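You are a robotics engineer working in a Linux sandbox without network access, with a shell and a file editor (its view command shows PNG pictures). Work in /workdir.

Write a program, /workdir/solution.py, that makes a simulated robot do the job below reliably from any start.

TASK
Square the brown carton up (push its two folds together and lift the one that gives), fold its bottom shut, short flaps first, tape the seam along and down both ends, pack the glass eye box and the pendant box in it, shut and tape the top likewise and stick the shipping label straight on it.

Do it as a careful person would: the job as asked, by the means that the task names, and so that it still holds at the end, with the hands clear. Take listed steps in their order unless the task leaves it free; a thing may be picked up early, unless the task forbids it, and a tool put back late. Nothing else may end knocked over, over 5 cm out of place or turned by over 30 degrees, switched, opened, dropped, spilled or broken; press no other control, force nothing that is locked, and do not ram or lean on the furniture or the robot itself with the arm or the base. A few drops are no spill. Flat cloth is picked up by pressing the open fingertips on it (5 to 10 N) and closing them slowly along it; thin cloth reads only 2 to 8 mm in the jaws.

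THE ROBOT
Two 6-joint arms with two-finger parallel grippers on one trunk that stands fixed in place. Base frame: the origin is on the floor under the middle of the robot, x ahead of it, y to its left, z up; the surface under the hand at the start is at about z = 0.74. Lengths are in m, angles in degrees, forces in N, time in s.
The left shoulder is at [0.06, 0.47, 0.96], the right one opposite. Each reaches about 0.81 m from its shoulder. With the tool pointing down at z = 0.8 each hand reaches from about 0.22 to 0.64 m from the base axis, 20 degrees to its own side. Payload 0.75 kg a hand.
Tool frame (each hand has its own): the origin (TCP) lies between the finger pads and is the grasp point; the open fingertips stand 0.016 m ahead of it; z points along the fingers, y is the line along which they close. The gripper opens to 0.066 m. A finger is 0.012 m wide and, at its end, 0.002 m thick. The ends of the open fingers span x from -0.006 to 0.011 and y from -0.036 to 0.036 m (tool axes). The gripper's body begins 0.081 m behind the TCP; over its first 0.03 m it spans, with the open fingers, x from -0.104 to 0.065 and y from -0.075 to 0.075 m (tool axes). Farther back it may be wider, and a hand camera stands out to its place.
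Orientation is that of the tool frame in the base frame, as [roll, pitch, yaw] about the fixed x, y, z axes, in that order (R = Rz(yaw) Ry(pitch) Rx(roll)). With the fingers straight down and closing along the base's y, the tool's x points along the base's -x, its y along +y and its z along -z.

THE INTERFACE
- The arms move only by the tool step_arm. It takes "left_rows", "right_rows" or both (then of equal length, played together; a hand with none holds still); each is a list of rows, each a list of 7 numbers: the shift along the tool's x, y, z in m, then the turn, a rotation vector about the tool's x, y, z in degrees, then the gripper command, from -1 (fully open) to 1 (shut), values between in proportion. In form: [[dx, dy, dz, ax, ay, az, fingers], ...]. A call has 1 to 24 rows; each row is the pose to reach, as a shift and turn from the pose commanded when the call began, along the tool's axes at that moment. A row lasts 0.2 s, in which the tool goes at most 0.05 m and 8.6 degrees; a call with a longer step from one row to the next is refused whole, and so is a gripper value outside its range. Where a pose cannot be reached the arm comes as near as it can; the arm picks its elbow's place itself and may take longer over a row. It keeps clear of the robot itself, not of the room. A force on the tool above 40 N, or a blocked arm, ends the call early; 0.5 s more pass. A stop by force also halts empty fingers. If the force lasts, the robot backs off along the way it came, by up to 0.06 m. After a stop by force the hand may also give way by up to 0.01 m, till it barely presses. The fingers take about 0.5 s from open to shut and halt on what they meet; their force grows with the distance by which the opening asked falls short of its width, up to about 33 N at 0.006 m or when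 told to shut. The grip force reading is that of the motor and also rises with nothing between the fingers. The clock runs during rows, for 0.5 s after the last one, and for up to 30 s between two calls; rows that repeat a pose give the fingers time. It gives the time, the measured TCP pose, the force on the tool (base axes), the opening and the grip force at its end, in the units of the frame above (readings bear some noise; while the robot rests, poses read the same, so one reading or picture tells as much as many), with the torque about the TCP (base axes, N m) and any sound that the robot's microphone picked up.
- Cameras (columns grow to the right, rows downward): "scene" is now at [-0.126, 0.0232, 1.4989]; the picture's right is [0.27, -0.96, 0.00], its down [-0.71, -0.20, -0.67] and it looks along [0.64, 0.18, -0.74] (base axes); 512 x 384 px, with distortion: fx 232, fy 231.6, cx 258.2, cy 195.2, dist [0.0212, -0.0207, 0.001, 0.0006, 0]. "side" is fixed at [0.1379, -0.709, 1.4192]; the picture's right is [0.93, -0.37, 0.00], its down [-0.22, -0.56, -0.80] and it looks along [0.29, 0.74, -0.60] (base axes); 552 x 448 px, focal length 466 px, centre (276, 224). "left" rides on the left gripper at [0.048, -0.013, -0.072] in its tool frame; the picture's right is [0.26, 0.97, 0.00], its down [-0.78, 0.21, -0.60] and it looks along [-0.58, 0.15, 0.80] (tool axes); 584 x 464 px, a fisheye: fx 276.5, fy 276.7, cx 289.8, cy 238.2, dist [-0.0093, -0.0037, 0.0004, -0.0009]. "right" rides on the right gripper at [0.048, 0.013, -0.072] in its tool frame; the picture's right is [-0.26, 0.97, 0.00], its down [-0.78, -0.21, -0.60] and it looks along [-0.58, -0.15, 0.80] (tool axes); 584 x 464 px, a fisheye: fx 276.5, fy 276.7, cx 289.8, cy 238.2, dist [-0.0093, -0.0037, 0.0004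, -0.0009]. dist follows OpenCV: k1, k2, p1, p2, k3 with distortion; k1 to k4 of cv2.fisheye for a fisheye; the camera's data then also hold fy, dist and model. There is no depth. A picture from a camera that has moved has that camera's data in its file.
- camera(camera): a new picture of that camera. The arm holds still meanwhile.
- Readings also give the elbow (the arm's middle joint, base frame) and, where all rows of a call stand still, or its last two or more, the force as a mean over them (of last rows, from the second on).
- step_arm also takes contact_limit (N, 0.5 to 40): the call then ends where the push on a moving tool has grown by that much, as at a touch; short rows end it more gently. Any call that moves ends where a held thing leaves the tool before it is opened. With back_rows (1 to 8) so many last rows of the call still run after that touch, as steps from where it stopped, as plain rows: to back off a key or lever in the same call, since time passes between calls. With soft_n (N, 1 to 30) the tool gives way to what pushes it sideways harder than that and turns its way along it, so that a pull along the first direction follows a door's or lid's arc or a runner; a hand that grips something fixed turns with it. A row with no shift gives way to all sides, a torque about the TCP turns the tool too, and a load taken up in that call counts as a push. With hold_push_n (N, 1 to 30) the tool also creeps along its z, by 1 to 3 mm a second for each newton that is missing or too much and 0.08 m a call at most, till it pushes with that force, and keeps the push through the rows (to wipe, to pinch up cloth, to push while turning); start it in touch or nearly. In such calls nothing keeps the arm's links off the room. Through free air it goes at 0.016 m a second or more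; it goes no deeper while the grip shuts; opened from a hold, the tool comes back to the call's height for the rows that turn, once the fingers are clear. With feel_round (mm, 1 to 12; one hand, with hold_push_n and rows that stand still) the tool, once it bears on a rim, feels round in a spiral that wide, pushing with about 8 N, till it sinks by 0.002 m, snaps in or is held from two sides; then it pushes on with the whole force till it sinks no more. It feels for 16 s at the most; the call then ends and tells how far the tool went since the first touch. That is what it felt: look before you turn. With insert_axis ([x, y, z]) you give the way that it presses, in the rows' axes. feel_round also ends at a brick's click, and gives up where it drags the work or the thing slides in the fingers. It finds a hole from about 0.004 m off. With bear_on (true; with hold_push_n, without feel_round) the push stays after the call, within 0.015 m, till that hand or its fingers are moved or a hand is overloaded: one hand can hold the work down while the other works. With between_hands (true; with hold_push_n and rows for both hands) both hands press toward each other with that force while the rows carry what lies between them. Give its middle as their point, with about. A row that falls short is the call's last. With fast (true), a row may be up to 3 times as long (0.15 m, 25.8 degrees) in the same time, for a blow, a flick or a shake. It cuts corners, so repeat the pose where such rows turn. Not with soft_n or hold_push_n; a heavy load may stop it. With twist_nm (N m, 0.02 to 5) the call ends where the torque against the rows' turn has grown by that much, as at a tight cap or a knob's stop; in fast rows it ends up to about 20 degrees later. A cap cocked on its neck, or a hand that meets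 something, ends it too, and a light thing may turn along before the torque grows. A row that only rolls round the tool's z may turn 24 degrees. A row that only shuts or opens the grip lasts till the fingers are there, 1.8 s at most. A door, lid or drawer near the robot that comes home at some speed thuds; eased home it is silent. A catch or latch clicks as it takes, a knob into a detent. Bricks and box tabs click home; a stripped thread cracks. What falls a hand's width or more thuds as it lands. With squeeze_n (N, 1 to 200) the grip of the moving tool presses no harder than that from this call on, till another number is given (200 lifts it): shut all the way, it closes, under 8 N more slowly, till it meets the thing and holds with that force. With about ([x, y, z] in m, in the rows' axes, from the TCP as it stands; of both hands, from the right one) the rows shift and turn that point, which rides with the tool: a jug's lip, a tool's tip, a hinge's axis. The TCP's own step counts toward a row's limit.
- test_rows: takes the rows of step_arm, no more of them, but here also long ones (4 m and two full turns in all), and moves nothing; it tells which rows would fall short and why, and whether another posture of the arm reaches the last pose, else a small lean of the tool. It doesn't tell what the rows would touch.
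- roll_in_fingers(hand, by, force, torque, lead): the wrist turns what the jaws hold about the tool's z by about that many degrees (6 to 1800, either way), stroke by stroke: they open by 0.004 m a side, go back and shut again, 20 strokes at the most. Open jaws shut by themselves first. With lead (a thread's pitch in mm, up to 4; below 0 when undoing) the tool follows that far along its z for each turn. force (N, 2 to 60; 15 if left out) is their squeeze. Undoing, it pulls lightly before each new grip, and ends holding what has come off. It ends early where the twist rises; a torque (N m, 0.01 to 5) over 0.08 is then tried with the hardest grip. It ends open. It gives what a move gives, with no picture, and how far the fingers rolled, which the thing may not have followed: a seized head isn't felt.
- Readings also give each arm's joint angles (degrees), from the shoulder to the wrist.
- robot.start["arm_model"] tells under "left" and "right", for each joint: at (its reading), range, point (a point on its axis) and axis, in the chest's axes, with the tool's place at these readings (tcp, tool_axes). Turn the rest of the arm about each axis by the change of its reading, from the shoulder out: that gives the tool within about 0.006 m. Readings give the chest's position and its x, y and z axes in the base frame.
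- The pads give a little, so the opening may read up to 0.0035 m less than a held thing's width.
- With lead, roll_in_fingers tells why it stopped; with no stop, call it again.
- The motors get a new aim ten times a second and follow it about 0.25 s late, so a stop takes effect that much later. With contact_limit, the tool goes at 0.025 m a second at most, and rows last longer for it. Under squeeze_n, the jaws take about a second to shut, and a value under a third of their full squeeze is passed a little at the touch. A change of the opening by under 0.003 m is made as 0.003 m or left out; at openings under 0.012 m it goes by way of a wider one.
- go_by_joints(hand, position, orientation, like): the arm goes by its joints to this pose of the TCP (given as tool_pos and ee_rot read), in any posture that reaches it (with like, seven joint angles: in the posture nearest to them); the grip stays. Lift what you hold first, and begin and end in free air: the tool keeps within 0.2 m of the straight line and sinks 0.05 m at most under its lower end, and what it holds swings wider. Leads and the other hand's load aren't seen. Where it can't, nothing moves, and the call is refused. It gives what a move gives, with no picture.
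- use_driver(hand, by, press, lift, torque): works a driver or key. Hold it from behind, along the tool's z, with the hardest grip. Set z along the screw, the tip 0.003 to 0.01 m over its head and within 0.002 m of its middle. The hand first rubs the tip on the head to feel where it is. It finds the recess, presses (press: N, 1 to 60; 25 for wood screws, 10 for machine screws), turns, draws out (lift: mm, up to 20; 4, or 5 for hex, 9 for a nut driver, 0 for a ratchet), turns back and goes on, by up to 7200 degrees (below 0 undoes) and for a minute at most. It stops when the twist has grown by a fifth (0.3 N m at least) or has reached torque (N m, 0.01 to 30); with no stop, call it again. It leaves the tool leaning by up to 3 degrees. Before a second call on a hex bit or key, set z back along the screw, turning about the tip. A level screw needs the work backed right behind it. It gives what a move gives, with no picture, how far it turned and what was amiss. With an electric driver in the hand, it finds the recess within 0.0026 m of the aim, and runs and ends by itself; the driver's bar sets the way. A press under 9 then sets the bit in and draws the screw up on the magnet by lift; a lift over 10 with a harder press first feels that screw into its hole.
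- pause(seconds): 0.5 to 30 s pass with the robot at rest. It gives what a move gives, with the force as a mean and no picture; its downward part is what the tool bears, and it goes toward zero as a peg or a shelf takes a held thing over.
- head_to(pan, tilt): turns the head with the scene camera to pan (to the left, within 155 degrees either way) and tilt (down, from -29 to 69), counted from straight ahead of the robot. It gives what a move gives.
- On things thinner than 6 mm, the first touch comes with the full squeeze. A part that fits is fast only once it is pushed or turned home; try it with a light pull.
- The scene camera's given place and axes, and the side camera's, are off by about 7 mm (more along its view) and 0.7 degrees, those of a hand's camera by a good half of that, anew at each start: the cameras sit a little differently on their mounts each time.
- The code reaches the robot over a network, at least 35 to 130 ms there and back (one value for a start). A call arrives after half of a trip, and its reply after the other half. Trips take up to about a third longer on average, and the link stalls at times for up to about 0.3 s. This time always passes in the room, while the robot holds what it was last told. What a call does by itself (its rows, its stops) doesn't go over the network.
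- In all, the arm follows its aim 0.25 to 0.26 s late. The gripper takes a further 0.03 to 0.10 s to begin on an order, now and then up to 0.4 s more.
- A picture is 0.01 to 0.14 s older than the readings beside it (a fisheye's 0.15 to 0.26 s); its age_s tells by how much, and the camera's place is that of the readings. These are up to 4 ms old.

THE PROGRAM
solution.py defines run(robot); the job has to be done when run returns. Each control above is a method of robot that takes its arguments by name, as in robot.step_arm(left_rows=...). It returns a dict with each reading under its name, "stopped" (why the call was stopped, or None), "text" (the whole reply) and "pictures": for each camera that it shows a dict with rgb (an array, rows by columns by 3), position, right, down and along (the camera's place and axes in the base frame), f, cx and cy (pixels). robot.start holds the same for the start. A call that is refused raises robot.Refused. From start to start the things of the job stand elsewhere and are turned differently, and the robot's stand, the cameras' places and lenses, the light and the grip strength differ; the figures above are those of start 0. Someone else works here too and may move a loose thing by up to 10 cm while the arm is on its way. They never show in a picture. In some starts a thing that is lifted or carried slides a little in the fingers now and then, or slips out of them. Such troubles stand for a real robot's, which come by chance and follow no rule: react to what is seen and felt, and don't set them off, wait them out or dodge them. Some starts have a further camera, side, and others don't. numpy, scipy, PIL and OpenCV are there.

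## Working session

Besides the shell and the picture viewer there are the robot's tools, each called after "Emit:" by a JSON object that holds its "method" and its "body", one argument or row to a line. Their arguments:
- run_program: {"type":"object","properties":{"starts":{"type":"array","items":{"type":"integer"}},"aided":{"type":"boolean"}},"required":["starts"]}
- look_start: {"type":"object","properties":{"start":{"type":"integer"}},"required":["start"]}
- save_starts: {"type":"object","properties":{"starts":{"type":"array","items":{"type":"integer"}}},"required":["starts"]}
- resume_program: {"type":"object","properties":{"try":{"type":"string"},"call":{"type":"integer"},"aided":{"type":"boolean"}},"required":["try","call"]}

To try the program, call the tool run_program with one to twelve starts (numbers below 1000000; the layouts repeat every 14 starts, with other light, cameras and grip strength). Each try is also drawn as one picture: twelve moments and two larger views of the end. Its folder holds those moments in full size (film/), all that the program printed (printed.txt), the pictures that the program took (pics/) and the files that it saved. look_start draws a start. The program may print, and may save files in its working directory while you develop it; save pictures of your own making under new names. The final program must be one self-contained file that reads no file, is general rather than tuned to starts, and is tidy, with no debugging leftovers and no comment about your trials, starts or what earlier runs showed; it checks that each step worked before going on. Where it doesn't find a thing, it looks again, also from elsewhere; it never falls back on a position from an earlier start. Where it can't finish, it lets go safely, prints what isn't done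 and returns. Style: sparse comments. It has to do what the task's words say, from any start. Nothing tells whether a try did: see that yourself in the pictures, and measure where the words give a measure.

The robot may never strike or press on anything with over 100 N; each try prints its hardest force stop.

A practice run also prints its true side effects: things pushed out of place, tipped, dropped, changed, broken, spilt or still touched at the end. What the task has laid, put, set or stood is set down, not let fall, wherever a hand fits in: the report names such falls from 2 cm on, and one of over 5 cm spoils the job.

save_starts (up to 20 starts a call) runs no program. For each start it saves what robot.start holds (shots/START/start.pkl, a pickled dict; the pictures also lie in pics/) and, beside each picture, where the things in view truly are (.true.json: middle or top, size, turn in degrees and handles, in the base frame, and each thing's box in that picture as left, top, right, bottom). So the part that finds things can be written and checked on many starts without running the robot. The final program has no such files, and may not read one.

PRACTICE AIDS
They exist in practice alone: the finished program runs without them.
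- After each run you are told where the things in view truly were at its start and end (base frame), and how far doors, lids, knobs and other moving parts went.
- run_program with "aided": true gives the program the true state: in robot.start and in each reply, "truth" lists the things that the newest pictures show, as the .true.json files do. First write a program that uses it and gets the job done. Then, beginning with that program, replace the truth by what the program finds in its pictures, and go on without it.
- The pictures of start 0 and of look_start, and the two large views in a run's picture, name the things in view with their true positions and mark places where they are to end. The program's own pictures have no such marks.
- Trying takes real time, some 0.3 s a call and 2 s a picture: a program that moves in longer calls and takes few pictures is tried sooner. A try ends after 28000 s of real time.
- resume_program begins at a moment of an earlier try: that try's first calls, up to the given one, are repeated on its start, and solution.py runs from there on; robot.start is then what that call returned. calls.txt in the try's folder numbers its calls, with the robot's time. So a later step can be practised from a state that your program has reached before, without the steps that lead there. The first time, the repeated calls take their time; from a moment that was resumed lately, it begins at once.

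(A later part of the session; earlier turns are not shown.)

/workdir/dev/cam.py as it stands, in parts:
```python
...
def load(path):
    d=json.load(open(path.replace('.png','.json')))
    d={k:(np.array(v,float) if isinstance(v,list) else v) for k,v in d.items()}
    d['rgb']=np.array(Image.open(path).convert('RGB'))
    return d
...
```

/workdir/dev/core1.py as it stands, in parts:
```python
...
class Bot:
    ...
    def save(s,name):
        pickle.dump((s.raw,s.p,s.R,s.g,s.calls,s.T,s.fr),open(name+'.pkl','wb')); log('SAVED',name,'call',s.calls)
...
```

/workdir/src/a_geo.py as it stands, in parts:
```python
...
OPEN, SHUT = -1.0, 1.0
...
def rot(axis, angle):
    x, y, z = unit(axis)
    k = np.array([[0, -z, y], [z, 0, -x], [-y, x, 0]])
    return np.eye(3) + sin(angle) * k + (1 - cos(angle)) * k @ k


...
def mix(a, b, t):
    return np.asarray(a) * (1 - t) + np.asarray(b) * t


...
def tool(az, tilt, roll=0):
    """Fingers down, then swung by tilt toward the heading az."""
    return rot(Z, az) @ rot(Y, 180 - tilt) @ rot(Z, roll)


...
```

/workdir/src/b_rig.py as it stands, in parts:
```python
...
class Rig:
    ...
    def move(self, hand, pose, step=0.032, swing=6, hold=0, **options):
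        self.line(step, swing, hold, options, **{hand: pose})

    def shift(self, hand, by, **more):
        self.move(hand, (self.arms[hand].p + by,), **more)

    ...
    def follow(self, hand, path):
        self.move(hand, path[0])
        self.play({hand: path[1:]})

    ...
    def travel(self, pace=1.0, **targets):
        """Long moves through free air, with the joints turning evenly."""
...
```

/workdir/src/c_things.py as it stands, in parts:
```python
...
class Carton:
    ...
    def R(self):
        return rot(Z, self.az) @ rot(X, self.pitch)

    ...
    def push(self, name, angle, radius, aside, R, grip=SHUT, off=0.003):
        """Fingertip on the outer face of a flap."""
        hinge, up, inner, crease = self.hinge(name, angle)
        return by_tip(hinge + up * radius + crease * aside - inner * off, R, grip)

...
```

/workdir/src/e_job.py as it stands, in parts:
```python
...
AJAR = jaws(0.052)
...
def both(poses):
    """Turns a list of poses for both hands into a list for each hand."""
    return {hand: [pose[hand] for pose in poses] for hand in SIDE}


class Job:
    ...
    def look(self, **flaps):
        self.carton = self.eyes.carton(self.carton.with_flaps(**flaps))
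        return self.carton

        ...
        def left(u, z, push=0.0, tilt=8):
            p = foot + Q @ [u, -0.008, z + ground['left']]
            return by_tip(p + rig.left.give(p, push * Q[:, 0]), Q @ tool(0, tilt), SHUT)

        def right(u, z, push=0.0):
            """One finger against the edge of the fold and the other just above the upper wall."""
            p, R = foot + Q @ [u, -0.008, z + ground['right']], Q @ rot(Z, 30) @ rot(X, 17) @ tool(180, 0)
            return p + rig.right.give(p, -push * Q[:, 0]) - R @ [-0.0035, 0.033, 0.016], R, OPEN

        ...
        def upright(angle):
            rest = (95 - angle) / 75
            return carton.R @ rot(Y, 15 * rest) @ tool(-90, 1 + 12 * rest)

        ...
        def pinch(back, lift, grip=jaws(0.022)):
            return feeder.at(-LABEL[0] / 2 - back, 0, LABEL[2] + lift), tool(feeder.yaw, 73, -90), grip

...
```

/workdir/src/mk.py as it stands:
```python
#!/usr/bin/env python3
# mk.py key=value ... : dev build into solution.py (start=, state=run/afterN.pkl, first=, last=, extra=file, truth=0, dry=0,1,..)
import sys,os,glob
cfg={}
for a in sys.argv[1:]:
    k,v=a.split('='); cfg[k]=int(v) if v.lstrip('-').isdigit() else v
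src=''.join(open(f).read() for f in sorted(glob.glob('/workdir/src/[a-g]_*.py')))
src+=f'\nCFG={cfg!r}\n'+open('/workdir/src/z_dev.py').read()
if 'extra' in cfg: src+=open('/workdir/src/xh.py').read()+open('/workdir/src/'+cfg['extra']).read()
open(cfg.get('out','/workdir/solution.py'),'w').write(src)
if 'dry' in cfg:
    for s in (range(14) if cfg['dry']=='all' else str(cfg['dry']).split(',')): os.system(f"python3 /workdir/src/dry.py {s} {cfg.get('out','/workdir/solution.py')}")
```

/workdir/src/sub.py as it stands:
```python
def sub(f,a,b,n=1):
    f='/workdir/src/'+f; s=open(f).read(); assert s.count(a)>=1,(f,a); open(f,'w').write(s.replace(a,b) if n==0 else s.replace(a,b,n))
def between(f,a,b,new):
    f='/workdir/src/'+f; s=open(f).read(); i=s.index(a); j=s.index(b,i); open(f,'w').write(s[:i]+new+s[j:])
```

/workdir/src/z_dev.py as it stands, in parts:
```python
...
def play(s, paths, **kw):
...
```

Emit:
{"method": "run_program", "body": {
  "starts": [0],
  "aided": true
}}

```text
start 0: the program ran to its end; ended at 178 s after 100 calls; force stops 0; side effects: carton left bottom is still touched; carton front bottom is still touched; picture: runs/093_start0/film.png
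truly, at the start (base frame, m): brown carton middle [0.412, -0.028, 0.742], turned -90.0 degrees; glass eye box middle [0.297, 0.156, 0.765], turned -52.0 degrees; brown carton inside top [0.375, -0.028, 0.836], turned -90.0 degrees; pendant box middle [0.402, 0.206, 0.76], turned 94.0 degrees; shipping label middle [0.51, 0.18, 0.815], turned -90.0 degrees; brown carton left bottom flap middle [0.326, -0.015, 0.749], turned to 0.0 degrees (shut 90.0, open 0.0); brown carton front bottom flap middle [0.322, -0.028, 0.742], turned to 0.0 degrees (shut 90.0, open 0.0); brown carton left wall middle [0.412, -0.015, 0.749], turned to 2.0 degrees (shut 90.0, open 0.0); brown carton back bottom flap middle [0.322, -0.212, 0.752], turned to 0.0 degrees (shut 90.0, open 0.0); brown carton back wall middle [0.412, -0.212, 0.752], turned to 178.0 degrees (shut 90.0, open 0.0); brown carton right bottom flap middle [0.326, -0.225, 0.745], turned to -0.0 degrees (shut 90.0, open 0.0); brown carton left top flap middle [0.498, -0.015, 0.749], turned to 0.0 degrees (shut 90.0, open 0.0); brown carton front top flap middle [0.502, -0.028, 0.742], turned to 0.0 degrees (shut 90.0, open 0.0); brown carton right wall middle [0.412, -0.225, 0.745], turned to 2.0 degrees (shut 90.0, open 0.0); brown carton back top flap middle [0.502, -0.212, 0.752], turned to 0.0 degrees (shut 90.0, open 0.0); brown carton right top flap middle [0.498, -0.225, 0.745], turned to -0.0 degrees (shut 90.0, open 0.0)
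truly, at the end (base frame, m): brown carton middle [0.465, -0.224, 0.876], turned -24.0 degrees; glass eye box middle [0.297, 0.156, 0.765], turned -52.0 degrees; brown carton inside top [0.504, -0.139, 0.914], turned -24.0 degrees; pendant box middle [0.402, 0.206, 0.76], turned 94.0 degrees; shipping label middle [0.51, 0.18, 0.815], turned -90.0 degrees; brown carton left bottom flap middle [0.397, -0.091, 0.963], turned to -3.1 degrees (shut 90.0, open 0.0); brown carton left wall middle [0.399, -0.091, 0.876], turned to 95.0 degrees (shut 90.0, open 0.0); brown carton front bottom flap middle [0.464, -0.227, 0.966], turned to -3.5 degrees (shut 90.0, open 0.0); brown carton left top flap middle [0.399, -0.091, 0.79], turned to 0.0 degrees (shut 90.0, open 0.0); brown carton right bottom flap middle [0.559, -0.167, 0.945], turned to 51.4 degrees (shut 90.0, open 0.0); brown carton back wall middle [0.528, -0.046, 0.876], turned to 85.0 degrees (shut 90.0, open 0.0); brown carton back bottom flap middle [0.528, -0.045, 0.967], turned to -1.3 degrees (shut 90.0, open 0.0); brown carton front top flap middle [0.466, -0.223, 0.786], turned to 1.3 degrees (shut 90.0, open 0.0); brown carton right wall middle [0.594, -0.179, 0.876], turned to 95.0 degrees (shut 90.0, open 0.0); brown carton back top flap middle [0.528, -0.046, 0.786], turned to -0.2 degrees (shut 90.0, open 0.0); brown carton right top flap middle [0.594, -0.179, 0.79], turned to -0.0 degrees (shut 90.0, open 0.0)
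truly, parts that move: brown carton left bottom flap turns from 90 (shut) to 0 (open) degrees: 0 at the start, -41.8 to 2.6 on the way, -3.1 at the end; brown carton front bottom flap turns from 90 (shut) to 0 (open) degrees: 0 at the start, -3.5 to 0.1 on the way, -3.5 at the end; brown carton left wall turns from 90 (shut) to 0 (open) degrees: 2 at the start, 2 to 135 on the way, 95 at the end; brown carton back bottom flap turns from 90 (shut) to 0 (open) degrees: 0 at the start, -4.6 to 0.1 on the way, -1.3 at the end; brown carton back wall turns from 90 (shut) to 0 (open) degrees: 178 at the start, 45 to 178 on the way, 85 at the end; brown carton right bottom flap turns from 90 (shut) to 0 (open) degrees: -0 at the start, -42.1 to 96.9 on the way, 51.4 at the end; brown carton left top flap turns from 90 (shut) to 0 (open) degrees: 0 at the start, 0 to 0 on the way, 0 at the end; brown carton front top flap turns from 90 (shut) to 0 (open) degrees: 0 at the start, 0 to 1.3 on the way, 1.3 at the end
```

```bash
cd /workdir; N=42 W=150 ./lg; ls runs | tail -3
```

```text
/workdir/runs/093_start0/
  SEE 63 (389,-78,876) az-87.8 sh89.1 L-21 R-20 F-1 K-1 foot [295. -80. 876.] tilt 90
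SAVED after3 call 63
STEP 4 fold_short_flaps
64 111s l(414,56,984) e0,-1,-4 r0 F4,-5,1 w51.6 r(434,-209,984) e-1,2,-2 r0 F3,2,0 w52.1  
65 113s l(414,56,984) e-1,-1,-4 r1 F1,-3,1 w2.4 r(434,-209,984) e-2,2,-2 r0 F3,3,0 w2.4  
66 115s l(416,62,983) e-3,-2,-5 r1 F4,-6,1 w2.4 r(434,-214,987) e-3,3,-3 r1 F2,4,-1 w2.4  
67 116s l(416,64,977) e-3,-3,-1 r1 F4,-5,1 w2.4 r(434,-214,982) e-1,2,0 r0 F-2,1,3 w2.4  
68 120s r(433,-158,984) e0,0,-1 r0 F3,5,0 w2.4  
69 122s r(433,-158,984) e-1,0,-2 r1 F2,4,-2 w52.1  
70 123s r(398,-141,1029) e-2,0,-2 r1 F0,0,-3 w52.1  
  SEE 71 (390,-76,876) az-87.0 sh88.1 L-29 R19 F-1 K-1 foot [295. -78. 877.] tilt 90
72 125s r(403,-143,1120) e-2,1,0 r1 F-2,-3,-3 w52.1  
74 132s r(412,-168,1085) e1,0,-1 r0 F-6,-3,-3 w0.0  
75 133s r(413,-191,1000) e2,0,0 r0 F6,2,0 w0.0  
76 137s r(407,-113,928) e5,-4,3 r1 F1,-1,6 w0.0  
  SEE 77 (394,-72,876) az-86.8 sh88.5 L-28 R95 F-1 K-1 foot [300. -75. 876.] tilt 90
78 138s l(417,62,984) e0,0,-1 r0 F-4,4,-1 w52.1  
79 139s l(417,100,1031) e2,0,-3 r0 F4,-4,0 w52.1  
80 143s l(393,120,1038) e1,1,-3 r0 F3,-2,0 w0.0  
81 144s l(394,97,981) e-1,2,-2 r1 F0,-1,2 w0.0  
82 148s l(397,-5,926) e0,1,-1 r0 F0,-1,1 w0.0  
  SEE 83 (394,-126,876) az-84.6 sh87.6 L3 R57 F-1 K-1 foot [ 300. -131.  876.] tilt 90
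84 149s r(411,-161,927) e1,-2,-2 r0 F4,4,0 w0.0  
85 152s r(411,-128,927) e1,0,0 r0 F-5,-5,-1 w65.9  
86 153s l(393,35,956) e3,-1,-5 r0 F3,-3,-1 w0.0  
87 154s l(390,75,996) e1,0,-4 r0 F3,-3,-2 w0.0  
  SEE 88 (410,-162,876) az-77.8 sh87.4 L-2 R51 F-1 K-1 foot [ 317. -177.  876.] tilt 90
SAVED after4 call 88
STEP 5 fold_long_flaps
89 156s l(288,-44,1006) e-1,0,-1 r1 F1,-1,1 w51.8  
90 158s l(298,-90,989) e1,1,-1 r0 F-1,4,2 w51.8  
91 160s l(298,-90,989) e2,0,-1 r0 F-1,3,1 w0.0  
93 167s l(346,-80,970) e0,0,-4 r1 F3,-4,-2 w0.0  
94 169s l(342,-81,973) e0,1,-4 r1 F4,-4,-2 w51.8  
95 170s l(343,-28,988) e3,1,-3 r0 F2,-4,-3 w51.8  
  SEE 96 (466,-150,876) az-48.6 sh89.8 L-3 R51 F-1 K-1 foot [ 396. -213.  876.] tilt 90
97 174s l(314,-90,1004) e0,-3,0 r0 F0,5,0 w51.8  
98 175s l(353,-136,999) e-4,0,-1 r1 F-4,10,-1 w0.0  
99 178s l(393,-103,926) e-16,-10,7 r3 F-6,4,7 w0.0  
  SEE 100 (496,-135,876) az-24.3 sh95.1 L-3 R51 F-4 K-1 foot [ 465. -224.  876.] tilt 90
100 0s r(411,-128,927) e9,-8,-3 r2 F3,-3,-6 w65.9  
ERROR Trouble('the right hand cannot reach [ 0.469 -0.132  0.944]') fold_long_flaps:795 move:303 line:299 play:1144 play:275 commands:205
090_start0
091_start0
093_start0
```

```bash
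cd /workdir; for r in 065 066 067 068 085 086; do echo == $r; grep -A26 -E "STEP (4|21) " runs/${r}_start0/log.txt | sed -n 12,27p | cut -c1-110; done 2>/dev/null | head -60; ls runs/093_start0/pics | tail -12
```

```text
== 065
74 127s r(379,-114,928) e6,-3,4 r1 F-2,-5,3 w0.0  
  SEE 75 (395,-74,876) az-86.2 sh88.0 L-29 R94 F-1 K-2 foot [301. -77. 876.] tilt 90
76 128s l(417,60,984) e1,1,0 r0 F-3,3,0 w52.1  
77 129s l(417,98,1031) e0,1,-4 r1 F5,-4,0 w52.1  
78 133s l(369,117,1038) e-1,1,-2 r0 F3,-4,0 w0.0  
79 134s l(378,95,981) e-2,0,-2 r1 F1,0,2 w0.0  
80 138s l(381,-7,926) e2,-1,7 r1 F0,0,6 w0.0  
  SEE 81 (394,-73,876) az-86.3 sh87.9 L91 R94 F-1 K-2 foot [300. -76. 876.] tilt 90
82 139s r(383,-110,927) e3,-2,2 r0 F-4,-5,3 w0.0  
83 142s r(377,-77,927) e4,-2,3 r0 F-4,-5,1 w65.6  
84 143s l(378,33,956) e1,1,-4 r0 F2,-3,-2 w0.0  
85 144s l(376,73,996) e-1,3,-2 r0 F4,-4,0 w0.0  
  SEE 86 (394,-75,876) az-86.0 sh88.0 L96 R96 F-1 K-2 foot [300. -78. 876.] tilt 90
SAVED after4 call 86
STEP 5 fold_long_flaps
87 146s l(511,77,991) e4,1,-2 r1 F-4,3,-1 w0.0  
== 066
75 130s r(412,-192,1000) e1,0,1 r0 F6,3,0 w0.0  
76 133s r(407,-114,928) e5,-5,3 r1 F1,0,5 w0.0  
  SEE 77 (394,-74,876) az-86.8 sh88.3 L-29 R96 F-1 K-1 foot [299. -76. 876.] tilt 90
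78 135s l(417,60,984) e0,0,-1 r0 F-4,4,-1 w52.1  
79 136s l(417,98,1031) e1,1,-4 r1 F4,-4,0 w52.1  
80 140s l(393,118,1038) e1,1,-3 r0 F3,-3,0 w0.0  
81 141s l(394,96,981) e-1,2,-2 r0 F1,0,1 w0.0  
82 145s l(397,-7,926) e4,-2,11 r1 F3,-4,8 w0.0  
  SEE 83 (389,-84,876) az-85.2 sh87.9 L84 R97 F-1 K-1 foot [295. -89. 876.] tilt 90
84 146s r(406,-119,927) e1,0,1 r1 F6,6,2 w0.0  
85 148s r(406,-86,927) e9,-8,2 r2 F-4,-8,2 w65.3  
86 149s l(393,33,956) e3,-1,-4 r0 F4,-3,-1 w0.0  
87 150s l(390,73,996) e1,0,-3 r1 F4,-2,-1 w0.0  
  SEE 88 (393,-73,876) az-82.5 sh89.2 L93 R99 F-1 K-4 foot [300. -84. 876.] tilt 90
SAVED after4 call 88
STEP 5 fold_long_flaps
== 067
== 068
== 085
384 645s r(401,-146,1033) e2,1,-1 r1 F-1,0,-2 w52.1  
386 652s r(409,-170,998) e1,0,-1 r0 F-3,-1,-1 w0.0  
387 653s r(410,-194,913) e1,-2,-2 r0 F1,0,1 w0.0  
388 656s r(406,-115,841) e5,-3,2 r1 F1,0,5 w0.0  
  SEE 389 (392,-77,785) az-88.7 sh88.8 L-29 R93 F1 K-1 foot [297. -81. 786.] tilt 90
   BOX p [-35.  24.  25.] y89 t0 g [46. 10. 30.] y-88 t0
390 658s l(419,56,897) e0,0,0 r0 F-3,4,-1 w51.8  
391 659s l(419,94,944) e0,4,-3 r0 F3,-3,0 w51.8  
392 663s l(397,115,951) e-1,1,-2 r0 F0,0,1 w0.0  
393 664s l(397,92,894) e0,2,0 r0 F1,0,2 w0.0  
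394 668s l(397,-10,839) e5,-2,8 r1 F2,-3,6 w0.0  
  SEE 395 (392,-77,785) az-88.7 sh88.8 L84 R95 F1 K-1 foot [297. -81. 785.] tilt 90
   BOX p [-35.  24.  25.] y89 t0 g [46. 10. 30.] y-88 t0
396 669s r(406,-113,840) e5,-3,1 r1 F-3,-4,2 w0.0  
397 671s r(408,-80,840) e7,-5,2 r1 F-5,-8,3 w65.1  
398 672s l(396,30,869) e2,3,-2 r0 F3,-3,-2 w0.0  
== 086
083_scene.json
083_scene.png
090_scene.json
090_scene.png
097_scene.json
097_scene.png
102_scene.json
102_scene.png
111_scene.json
111_scene.png
115_scene.json
115_scene.png
```

```bash
cd /workdir; cat runs/093_start0/calls.txt | sed -n 74,86p | cut -c1-140; python3 - <<'E'
import pickle,numpy as np
from PIL import Image
ims=[]
for r,n in (('093',77),('093',83),('066',83)):
    p=pickle.load(open(f'/workdir/runs/{r}_start0/see{n:03d}.pkl','rb'))[0]
    ims.append(Image.fromarray(np.array(p['rgb'])).crop((220,90,460,290)).resize((480,400),Image.LANCZOS))
o=Image.new('RGB',(1440,400))
for i,m in enumerate(ims): o.paste(m,(480*i,0))
o.save('/workdir/tmp/m.png')
E
```

```text
74 132.1 s step_arm
75 133.3 s step_arm
76 136.6 s step_arm
77 136.7 s camera
78 138.1 s step_arm
79 139.1 s step_arm
80 143.0 s step_arm
81 144.0 s step_arm
82 148.0 s step_arm
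83 148.1 s camera
84 149.1 s step_arm
85 151.6 s step_arm
86 152.8 s step_arm
```

View /workdir/tmp/m.png

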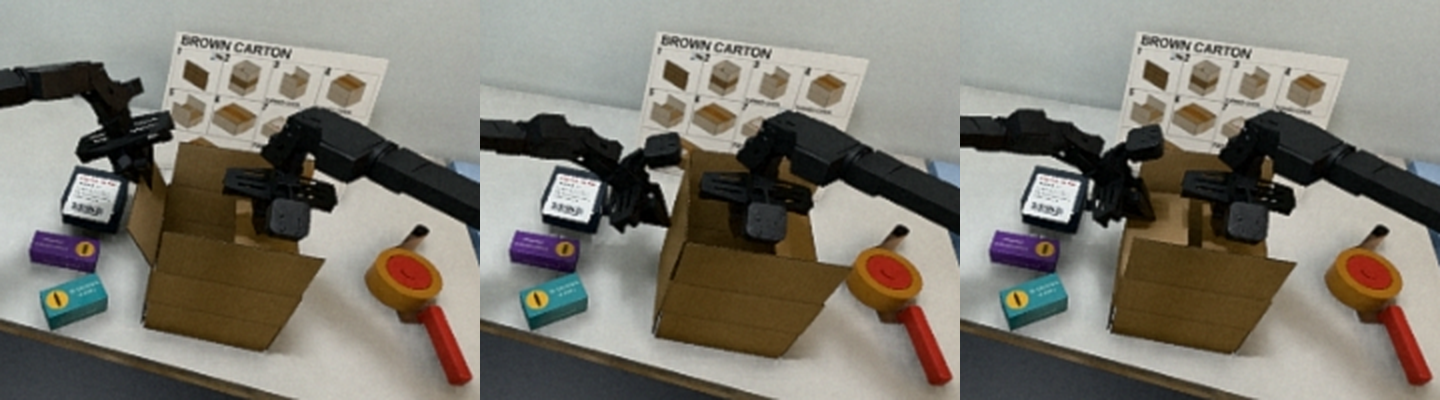

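```bash
cd /workdir/src; python3 - <<'E'
from sub import *
between('e_job.py',"""        def upright(angle):
            rest""","        # The right hand spreads its fingers over both flaps.","""        def on_right(angle):
            rest = (95 - angle) / 75
            return carton.push('R', angle, 0.07, 0.016, carton.R @ rot(Y, min(95 - angle, 22)) @ tool(-90, 1 + 12 * rest))

        def on_left(angle):
            return carton.push('L', angle, 0.078 - 0.028 * max(0, angle / 95), 0.008, carton.R @ tool(0, 48))

        rig.move('right', carton.push('R', 22, 0.19, 0.016, rig.right.R, AJAR, 0.04))
        rig.travel(right=carton.push('R', 22, 0.15, 0.016, on_right(20)[1], SHUT, 0.04))
        rig.follow('right', [on_right(t) for t in np.linspace(0, 66, 10)])
        carton = self.look(R=64)

        # Half shut, the right flap backs the carton against the push on the left one.
        rig.move('left', carton.pinch('L', -21, 0.03, 0, AJAR), hold=2)
        rig.shift('left', 0.02 * Y - 0.05 * rig.left.R[:, 2])
        rig.move('left', carton.push('L', -21, 0.13, 0.008, on_left(0)[1], off=0.03))
        rig.follow('left', [on_left(t) for t in np.linspace(-42, 55, 13)])
        carton = self.look(L=50)
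        rig.play(both([dict(left=on_left(mix(55, 95, t)), right=on_right(mix(66, 95, t))) for t in np.linspace(0.1, 1, 8)]))
        carton = self.look(L=85, R=94)

""")
E
python3 mk.py start=0 state=093_start0/after3.pkl dry=0 last=5 cc=1| cut -c1-200;  python3 mk.py start=0 state=093_start0/after3.pkl
```

```text
[0] calls 123 t 142 
  4:fold_short_flaps: R body-carton=-1@67, L body-carton=-1@82, hands=14@87 
  5:fold_long_flaps: L body-carton=4@101, R body-carton=-1@103, hands=16@103
```

Emit:
{"method": "resume_program", "body": {
  "try": "093_start0",
  "call": 63,
  "aided": true
}}

```text
start 0: the program ran to its end; ended at 1036 s after 515 calls; force stops 0; side effects: none; picture: runs/094_start0/film.png
truly, at the start (base frame, m): brown carton middle [0.412, -0.028, 0.742], turned -90.0 degrees; glass eye box middle [0.297, 0.156, 0.765], turned -52.0 degrees; brown carton inside top [0.375, -0.028, 0.836], turned -90.0 degrees; pendant box middle [0.402, 0.206, 0.76], turned 94.0 degrees; shipping label middle [0.51, 0.18, 0.815], turned -90.0 degrees; brown carton left bottom flap middle [0.326, -0.015, 0.749], turned to 0.0 degrees (shut 90.0, open 0.0); brown carton front bottom flap middle [0.322, -0.028, 0.742], turned to 0.0 degrees (shut 90.0, open 0.0); brown carton left wall middle [0.412, -0.015, 0.749], turned to 2.0 degrees (shut 90.0, open 0.0); brown carton back bottom flap middle [0.322, -0.212, 0.752], turned to 0.0 degrees (shut 90.0, open 0.0); brown carton back wall middle [0.412, -0.212, 0.752], turned to 178.0 degrees (shut 90.0, open 0.0); brown carton right bottom flap middle [0.326, -0.225, 0.745], turned to -0.0 degrees (shut 90.0, open 0.0); brown carton left top flap middle [0.498, -0.015, 0.749], turned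 to 0.0 degrees (shut 90.0, open 0.0); brown carton front top flap middle [0.502, -0.028, 0.742], turned to 0.0 degrees (shut 90.0, open 0.0); brown carton right wall middle [0.412, -0.225, 0.745], turned to 2.0 degrees (shut 90.0, open 0.0); brown carton back top flap middle [0.502, -0.212, 0.752], turned to 0.0 degrees (shut 90.0, open 0.0); brown carton right top flap middle [0.498, -0.225, 0.745], turned to -0.0 degrees (shut 90.0, open 0.0)
truly, at the end (base frame, m): glass eye box middle [0.347, -0.051, 0.772], turned -131.0 degrees; brown carton inside top [0.385, -0.075, 0.748], turned -44.0 degrees; pendant box middle [0.394, -0.115, 0.767], turned 44.0 degrees; shipping label middle [0.412, -0.045, 0.83], turned -134.0 degrees; brown carton back top flap middle [0.354, -0.111, 0.828], turned to 90.1 degrees (shut 90.0, open 0.0); brown carton back wall middle [0.321, -0.145, 0.785], turned to 91.1 degrees (shut 90.0, open 0.0); brown carton right top flap middle [0.428, -0.118, 0.824], turned to 90.0 degrees (shut 90.0, open 0.0); red tape gun middle [0.48, -0.418, 0.769], turned 9.0 degrees; brown carton right wall middle [0.462, -0.151, 0.785], turned to 88.9 degrees (shut 90.0, open 0.0); brown carton left top flap middle [0.343, -0.034, 0.824], turned to 90.0 degrees (shut 90.0, open 0.0); brown carton back bottom flap middle [0.354, -0.111, 0.742], turned to 90.0 degrees (shut 90.0, open 0.0); brown carton front top flap middle [0.418, -0.041, 0.828], turned to 90.2 degrees (shut 90.0, open 0.0); brown carton right bottom flap middle [0.428, -0.118, 0.745], turned to 89.7 degrees (shut 90.0, open 0.0); label feeder middle [0.536, 0.18, 0.777], turned -90.0 degrees; brown carton left wall middle [0.309, -0.002, 0.785], turned to 88.9 degrees (shut 90.0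, open 0.0); brown carton left bottom flap middle [0.343, -0.034, 0.745], turned to 89.7 degrees (shut 90.0, open 0.0)
truly, parts that move: brown carton left bottom flap turns from 90 (shut) to 0 (open) degrees: 0 at the start, -41.8 to 95.3 on the way, 89.7 at the end; brown carton front bottom flap turns from 90 (shut) to 0 (open) degrees: 0 at the start, -1.5 to 90.5 on the way, 90 at the end; brown carton left wall turns from 90 (shut) to 0 (open) degrees: 2 at the start, 2 to 135 on the way, 88.9 at the end; brown carton back bottom flap turns from 90 (shut) to 0 (open) degrees: 0 at the start, -4.6 to 90.3 on the way, 90 at the end; brown carton back wall turns from 90 (shut) to 0 (open) degrees: 178 at the start, 45 to 178 on the way, 91.1 at the end; brown carton right bottom flap turns from 90 (shut) to 0 (open) degrees: -0 at the start, -42.1 to 95.9 on the way, 89.7 at the end; brown carton left top flap turns from 90 (shut) to 0 (open) degrees: 0 at the start, -39.4 to 95 on the way, 90 at the end; brown carton front top flap turns from 90 (shut) to 0 (open) degrees: 0 at the start, -5.1 to 90.3 on the way, 90.2 at the end
```

View /workdir/runs/094_start0/film.png

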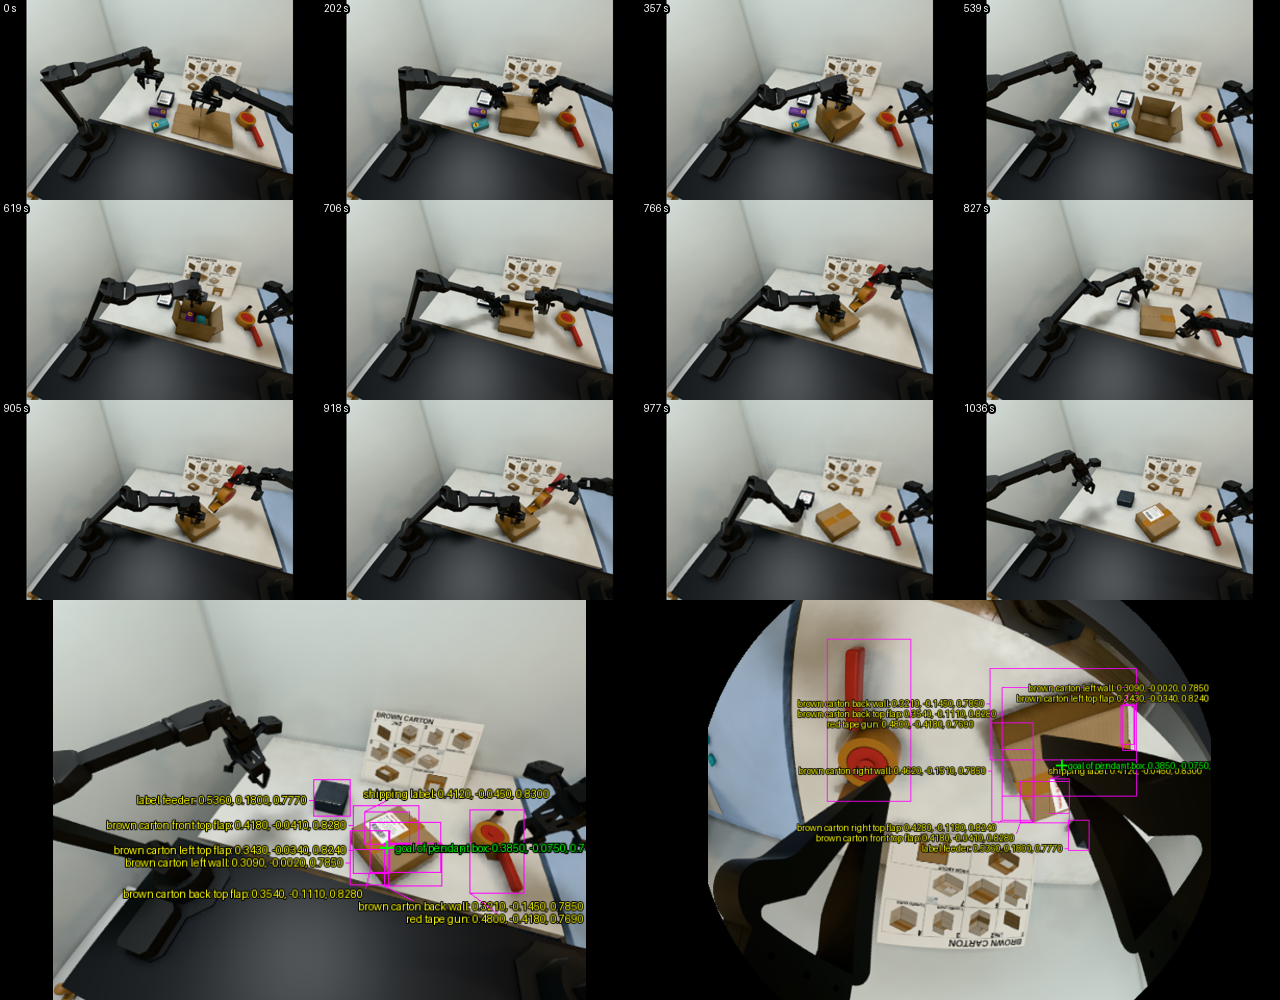

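```bash
cd /workdir; W=130 ./lg "GUN|ERROR|SAVED" | grep -vE "SAVED after(1|2|3)?[0-46-9] " | head -50
```

```text
/workdir/runs/094_start0/
SAVED after5 call 122
  GUN 151 press true 120,-5,-43 dip42 | model 117,-3,-38 | cmd 93,4,-18 | j1 -1.9 F10,6,-4 w21.6 c393,-75 az-44 F90 K90 rip
  GUN 153 hop true 104,1,14 dip49 | model 96,2,23 | cmd 93,3,35 | j1 -0.0 F3,3,-4 w21.9 c394,-75 az-45 F90 K90 rip
  GUN 155 down true 92,-2,14 dip54 | model 92,2,13 | cmd 93,3,14 | j1 -0.3 F4,6,2 w21.6 c394,-75 az-45 F90 K90 
  GUN 157 top true 19,-1,14 dip73 | model 24,3,12 | cmd 26,2,8 | j1 -0.3 F2,5,3 w21.6 c394,-75 az-45 F90 K90 rip, rip
  GUN 161 end true -38,-2,14 dip73 | model -34,0,12 | cmd -29,0,8 | j1 -0.1 F1,4,3 w21.6 c395,-73 az-45 F90 K90 rip
  GUN 225 press true 121,-5,-44 dip42 | model 117,-4,-38 | cmd 93,5,-18 | j1 -2.0 F10,6,-5 w21.6 c383,-75 az-43 F90 K90 rip
  GUN 227 hop true 103,2,16 dip49 | model 95,1,23 | cmd 93,5,36 | j1 0.2 F2,2,-6 w21.6 c383,-75 az-43 F90 K90 
  GUN 229 down true 92,1,13 dip54 | model 90,4,14 | cmd 93,5,16 | j1 -0.0 F5,6,0 w21.6 c383,-75 az-43 F90 K90 
  GUN 231 top true 20,3,14 dip74 | model 23,5,13 | cmd 25,4,11 | j1 -0.3 F2,4,2 w21.6 c383,-75 az-43 F90 K90 snap, rip, rip
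  GUN 235 end true -36,2,13 dip74 | model -33,3,13 | cmd -30,3,11 | j1 -0.3 F2,5,3 w21.6 c383,-75 az-43 F90 K90 rip, rip
SAVED after15 call 247
SAVED after25 call 438
  GUN 442 press true 119,-3,-38 dip41 | model 117,-1,-35 | cmd 94,6,-17 | j1 -1.9 F9,5,-7 w21.6 c395,-76 az-45 F90 K90 rip
  GUN 444 hop true 100,0,17 dip48 | model 95,1,22 | cmd 94,6,38 | j1 0.2 F5,5,-6 w21.6 c395,-76 az-45 F90 K90 rip
  GUN 446 down true 95,2,13 dip55 | model 92,3,15 | cmd 93,5,18 | j1 -0.1 F5,6,-1 w21.6 c395,-76 az-45 F90 K90 
  GUN 448 top true 23,1,13 dip75 | model 23,3,13 | cmd 25,5,15 | j1 -0.1 F2,3,0 w21.6 c395,-76 az-45 F90 K90 rip
  GUN 452 end true -34,5,13 dip74 | model -33,4,13 | cmd -30,5,15 | j1 -0.1 F1,5,-1 w21.6 c395,-76 az-45 F90 K90 
  GUN 518 press true 119,-3,-34 dip40 | model 118,-2,-31 | cmd 94,4,-13 | j1 -1.9 F10,4,-6 w21.6 c386,-78 az-44 F90 K90 rip
  GUN 520 hop true 100,-1,21 dip47 | model 95,-1,26 | cmd 94,4,40 | j1 0.1 F4,4,-6 w21.6 c386,-78 az-44 F90 K90 rip
  GUN 522 down true 94,-1,13 dip55 | model 92,1,15 | cmd 94,5,20 | j1 -0.0 F5,5,-2 w21.6 c386,-78 az-44 F90 K90 
  GUN 524 top true 25,4,12 dip75 | model 24,5,14 | cmd 26,6,15 | j1 -0.2 F3,5,1 w21.6 c386,-78 az-44 F90 K90 rip, rip
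  GUN 528 end true -30,3,12 dip75 | model -32,4,13 | cmd -29,6,15 | j1 -0.1 F1,5,-1 w21.6 c386,-78 az-44 F90 K90 rip
```

```bash
cd /workdir; python3 - <<'E'
import pickle,numpy as np
from PIL import Image
np.set_printoptions(precision=2,suppress=True,linewidth=170)
T,data=pickle.load(open('/workdir/runs/003_start1/cal.pkl','rb'))
print(len(data),type(data[0]),[type(x) for x in data[0]] if not isinstance(data[0],dict) else data[0].keys())
for s,c in pickle.load(open('dev/cal.pkl','rb')).items():
    for h in c: print(s,h,c[h])
E
grep -l cal.pkl dev/e*.py | head -2; sed -n 1,30p dev/e1.py | cut -c1-220; ls runs/003_start1 runs/094_start0 | head -20
```

```text
33 <class 'tuple'> [<class 'str'>, <class 'dict'>, <class 'dict'>]
0 right [-0.33 -0.72  0.28  1.82 -2.48  4.59  0.05 -0.18  0.04 -3.83 -2.86  5.83 -8.58 -0.95 -0.07]
0 left [-0.54  0.05 -0.67  1.32  0.25 -2.95 -0.05 -0.27  0.    2.72  1.17 -2.33 -4.18 -0.63 -4.62]
1 right [ 1.57  0.26 -0.72 -6.29  0.18 -1.75  0.08 -0.27 -0.02 -0.58  1.18 -1.03 -7.07  5.71 -1.61]
1 left [-0.71  0.1  -0.23  3.12 -1.71 -0.6  -0.34 -0.51  0.01 -0.06 -0.29 -4.8  -2.71  3.91  0.23]
3 right [-0.86 -1.19  0.09  3.36  0.92  1.24 -0.01  0.25  0.04 -3.56 -5.13 -1.59  2.19 -2.88 -7.83]
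3 left [-0.56  0.18 -0.55  0.74 -0.48 -1.56  0.05  0.08  0.02  3.39 -1.6  -2.7  -6.2  -0.08 -1.05]
dev/e1.py
def run(robot):
    import os
    print(os.getcwd(), os.path.exists('/workdir/dev/core0.py'))
    b=Bot(robot); b.v=False
    T=b.truth(); c=np.array(T['brown carton']['centre']); a=T['brown carton']['yaw']
    c=c+rot(Z,a)@[0.092,0,0]
    rng=np.random.default_rng(1); data=[]
    b.go(left=([0.3,0.35,1.05],DOWN),right=([0.3,-0.35,1.05],DOWN))
    data.append(('scene',b.look('scene'),b.o))
    for h in ('right','left'):
        s=SIDE[h]; k=0
        while k<16:
            tilt=rng.uniform(0,75); az=rng.uniform(-30,120)*-s; roll=rng.uniform(-150,150)
            R=rot(Z,az)@rot(Y,-tilt)@DOWN@rot(Z,roll)
            al=R@[-0.58,0.15*s,0.8]
            if al[2]>-0.55: continue
            cam=c-al*rng.uniform(0.25,0.36)+rng.normal(0,0.04,3)
            p=cam-R@[0.048,-0.013*s,-0.072]
            q=ik(h,p,R)
            if margin(q)<8 or p[2]<0.90 or p[0]>0.55 or p[0]<0.25 or abs(q[4])<15 or abs(q[3])>100: continue
            # check straight path
            ok=True; qq=b.q(h)
            for pp,RR,g in b.line(h,p,R,-1,30):
                q2=ik(h,pp,RR,qq)
                if margin(q2)<3 or np.abs(q2-qq).max()>20: ok=False;break
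                qq=q2
            if not ok: continue
            b.move(h,p,R,hold=1); k+=1
            data.append((h,b.look(h),{k_:v for k_,v in b.o.items() if k_ not in('truth','pictures')},p,R))
            print(h,qq.round(0),b.q(h),((b.pos(h)-p)*1000).round(1),rv(b.ori(h)@R.T).round(1))
runs/003_start1:
cal.pkl
calls.txt
film
film.png
pics
printed.txt
solution.py

runs/094_start0:
after10.pkl
after11.pkl
after12.pkl
after13.pkl
after14.pkl
after15.pkl
after16.pkl
after17.pkl
after18.pkl
after19.pkl
```

```bash
cd /workdir; ls runs/094_start0/see* | xargs -n1 basename | tr -d 'se.pkl' | tr '\n' ' '; python3 - <<'E'
import pickle,numpy as np,glob
from PIL import Image
ims=[]
fs=sorted(glob.glob('/workdir/runs/094_start0/see*.pkl'))
g=[f for f in fs if pickle.load(open(f,'rb'))[2][:1]==('gun',)]
print([f[-7:-4] for f in g])
for f in (g[0],g[1],g[13]):
    p=pickle.load(open(f,'rb'))[0]
    ims.append(Image.fromarray(np.array(p['rgb'])).crop((290,90,490,290)).resize((480,480),Image.LANCZOS))
o=Image.new('RGB',(1440,480))
for i,m in enumerate(ims): o.paste(m,(480*i,0))
o.save('/workdir/tmp/m.png')
E
grep -l . runs/0[3-4]*/pics/*_right.json | tail -30 | tr '\n' ' ' | cut -c1-900
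```

```text
071 077 083 085 090 098 102 111 115 119 128 131 134 144 145 151 153 155 157 161 179 188 196 201 207 218 219 225 227 229 231 235 255 263 272 275 284 294 297 300 310 318 321 323 326 329 339 345 348 350 353 362 368 374 376 381 389 393 402 406 410 419 422 425 435 436 442 444 446 448 452 469 478 486 491 497 511 512 518 520 522 524 528 555 578 ['145', '151', '153', '155', '157', '161', '219', '225', '227', '229', '231', '235', '436', '442', '444', '446', '448', '452', '512', '518', '520', '522', '524', '528']
runs/035_start1/pics/142_right.json runs/035_start1/pics/148_right.json runs/047_start1/pics/270_right.json 
```

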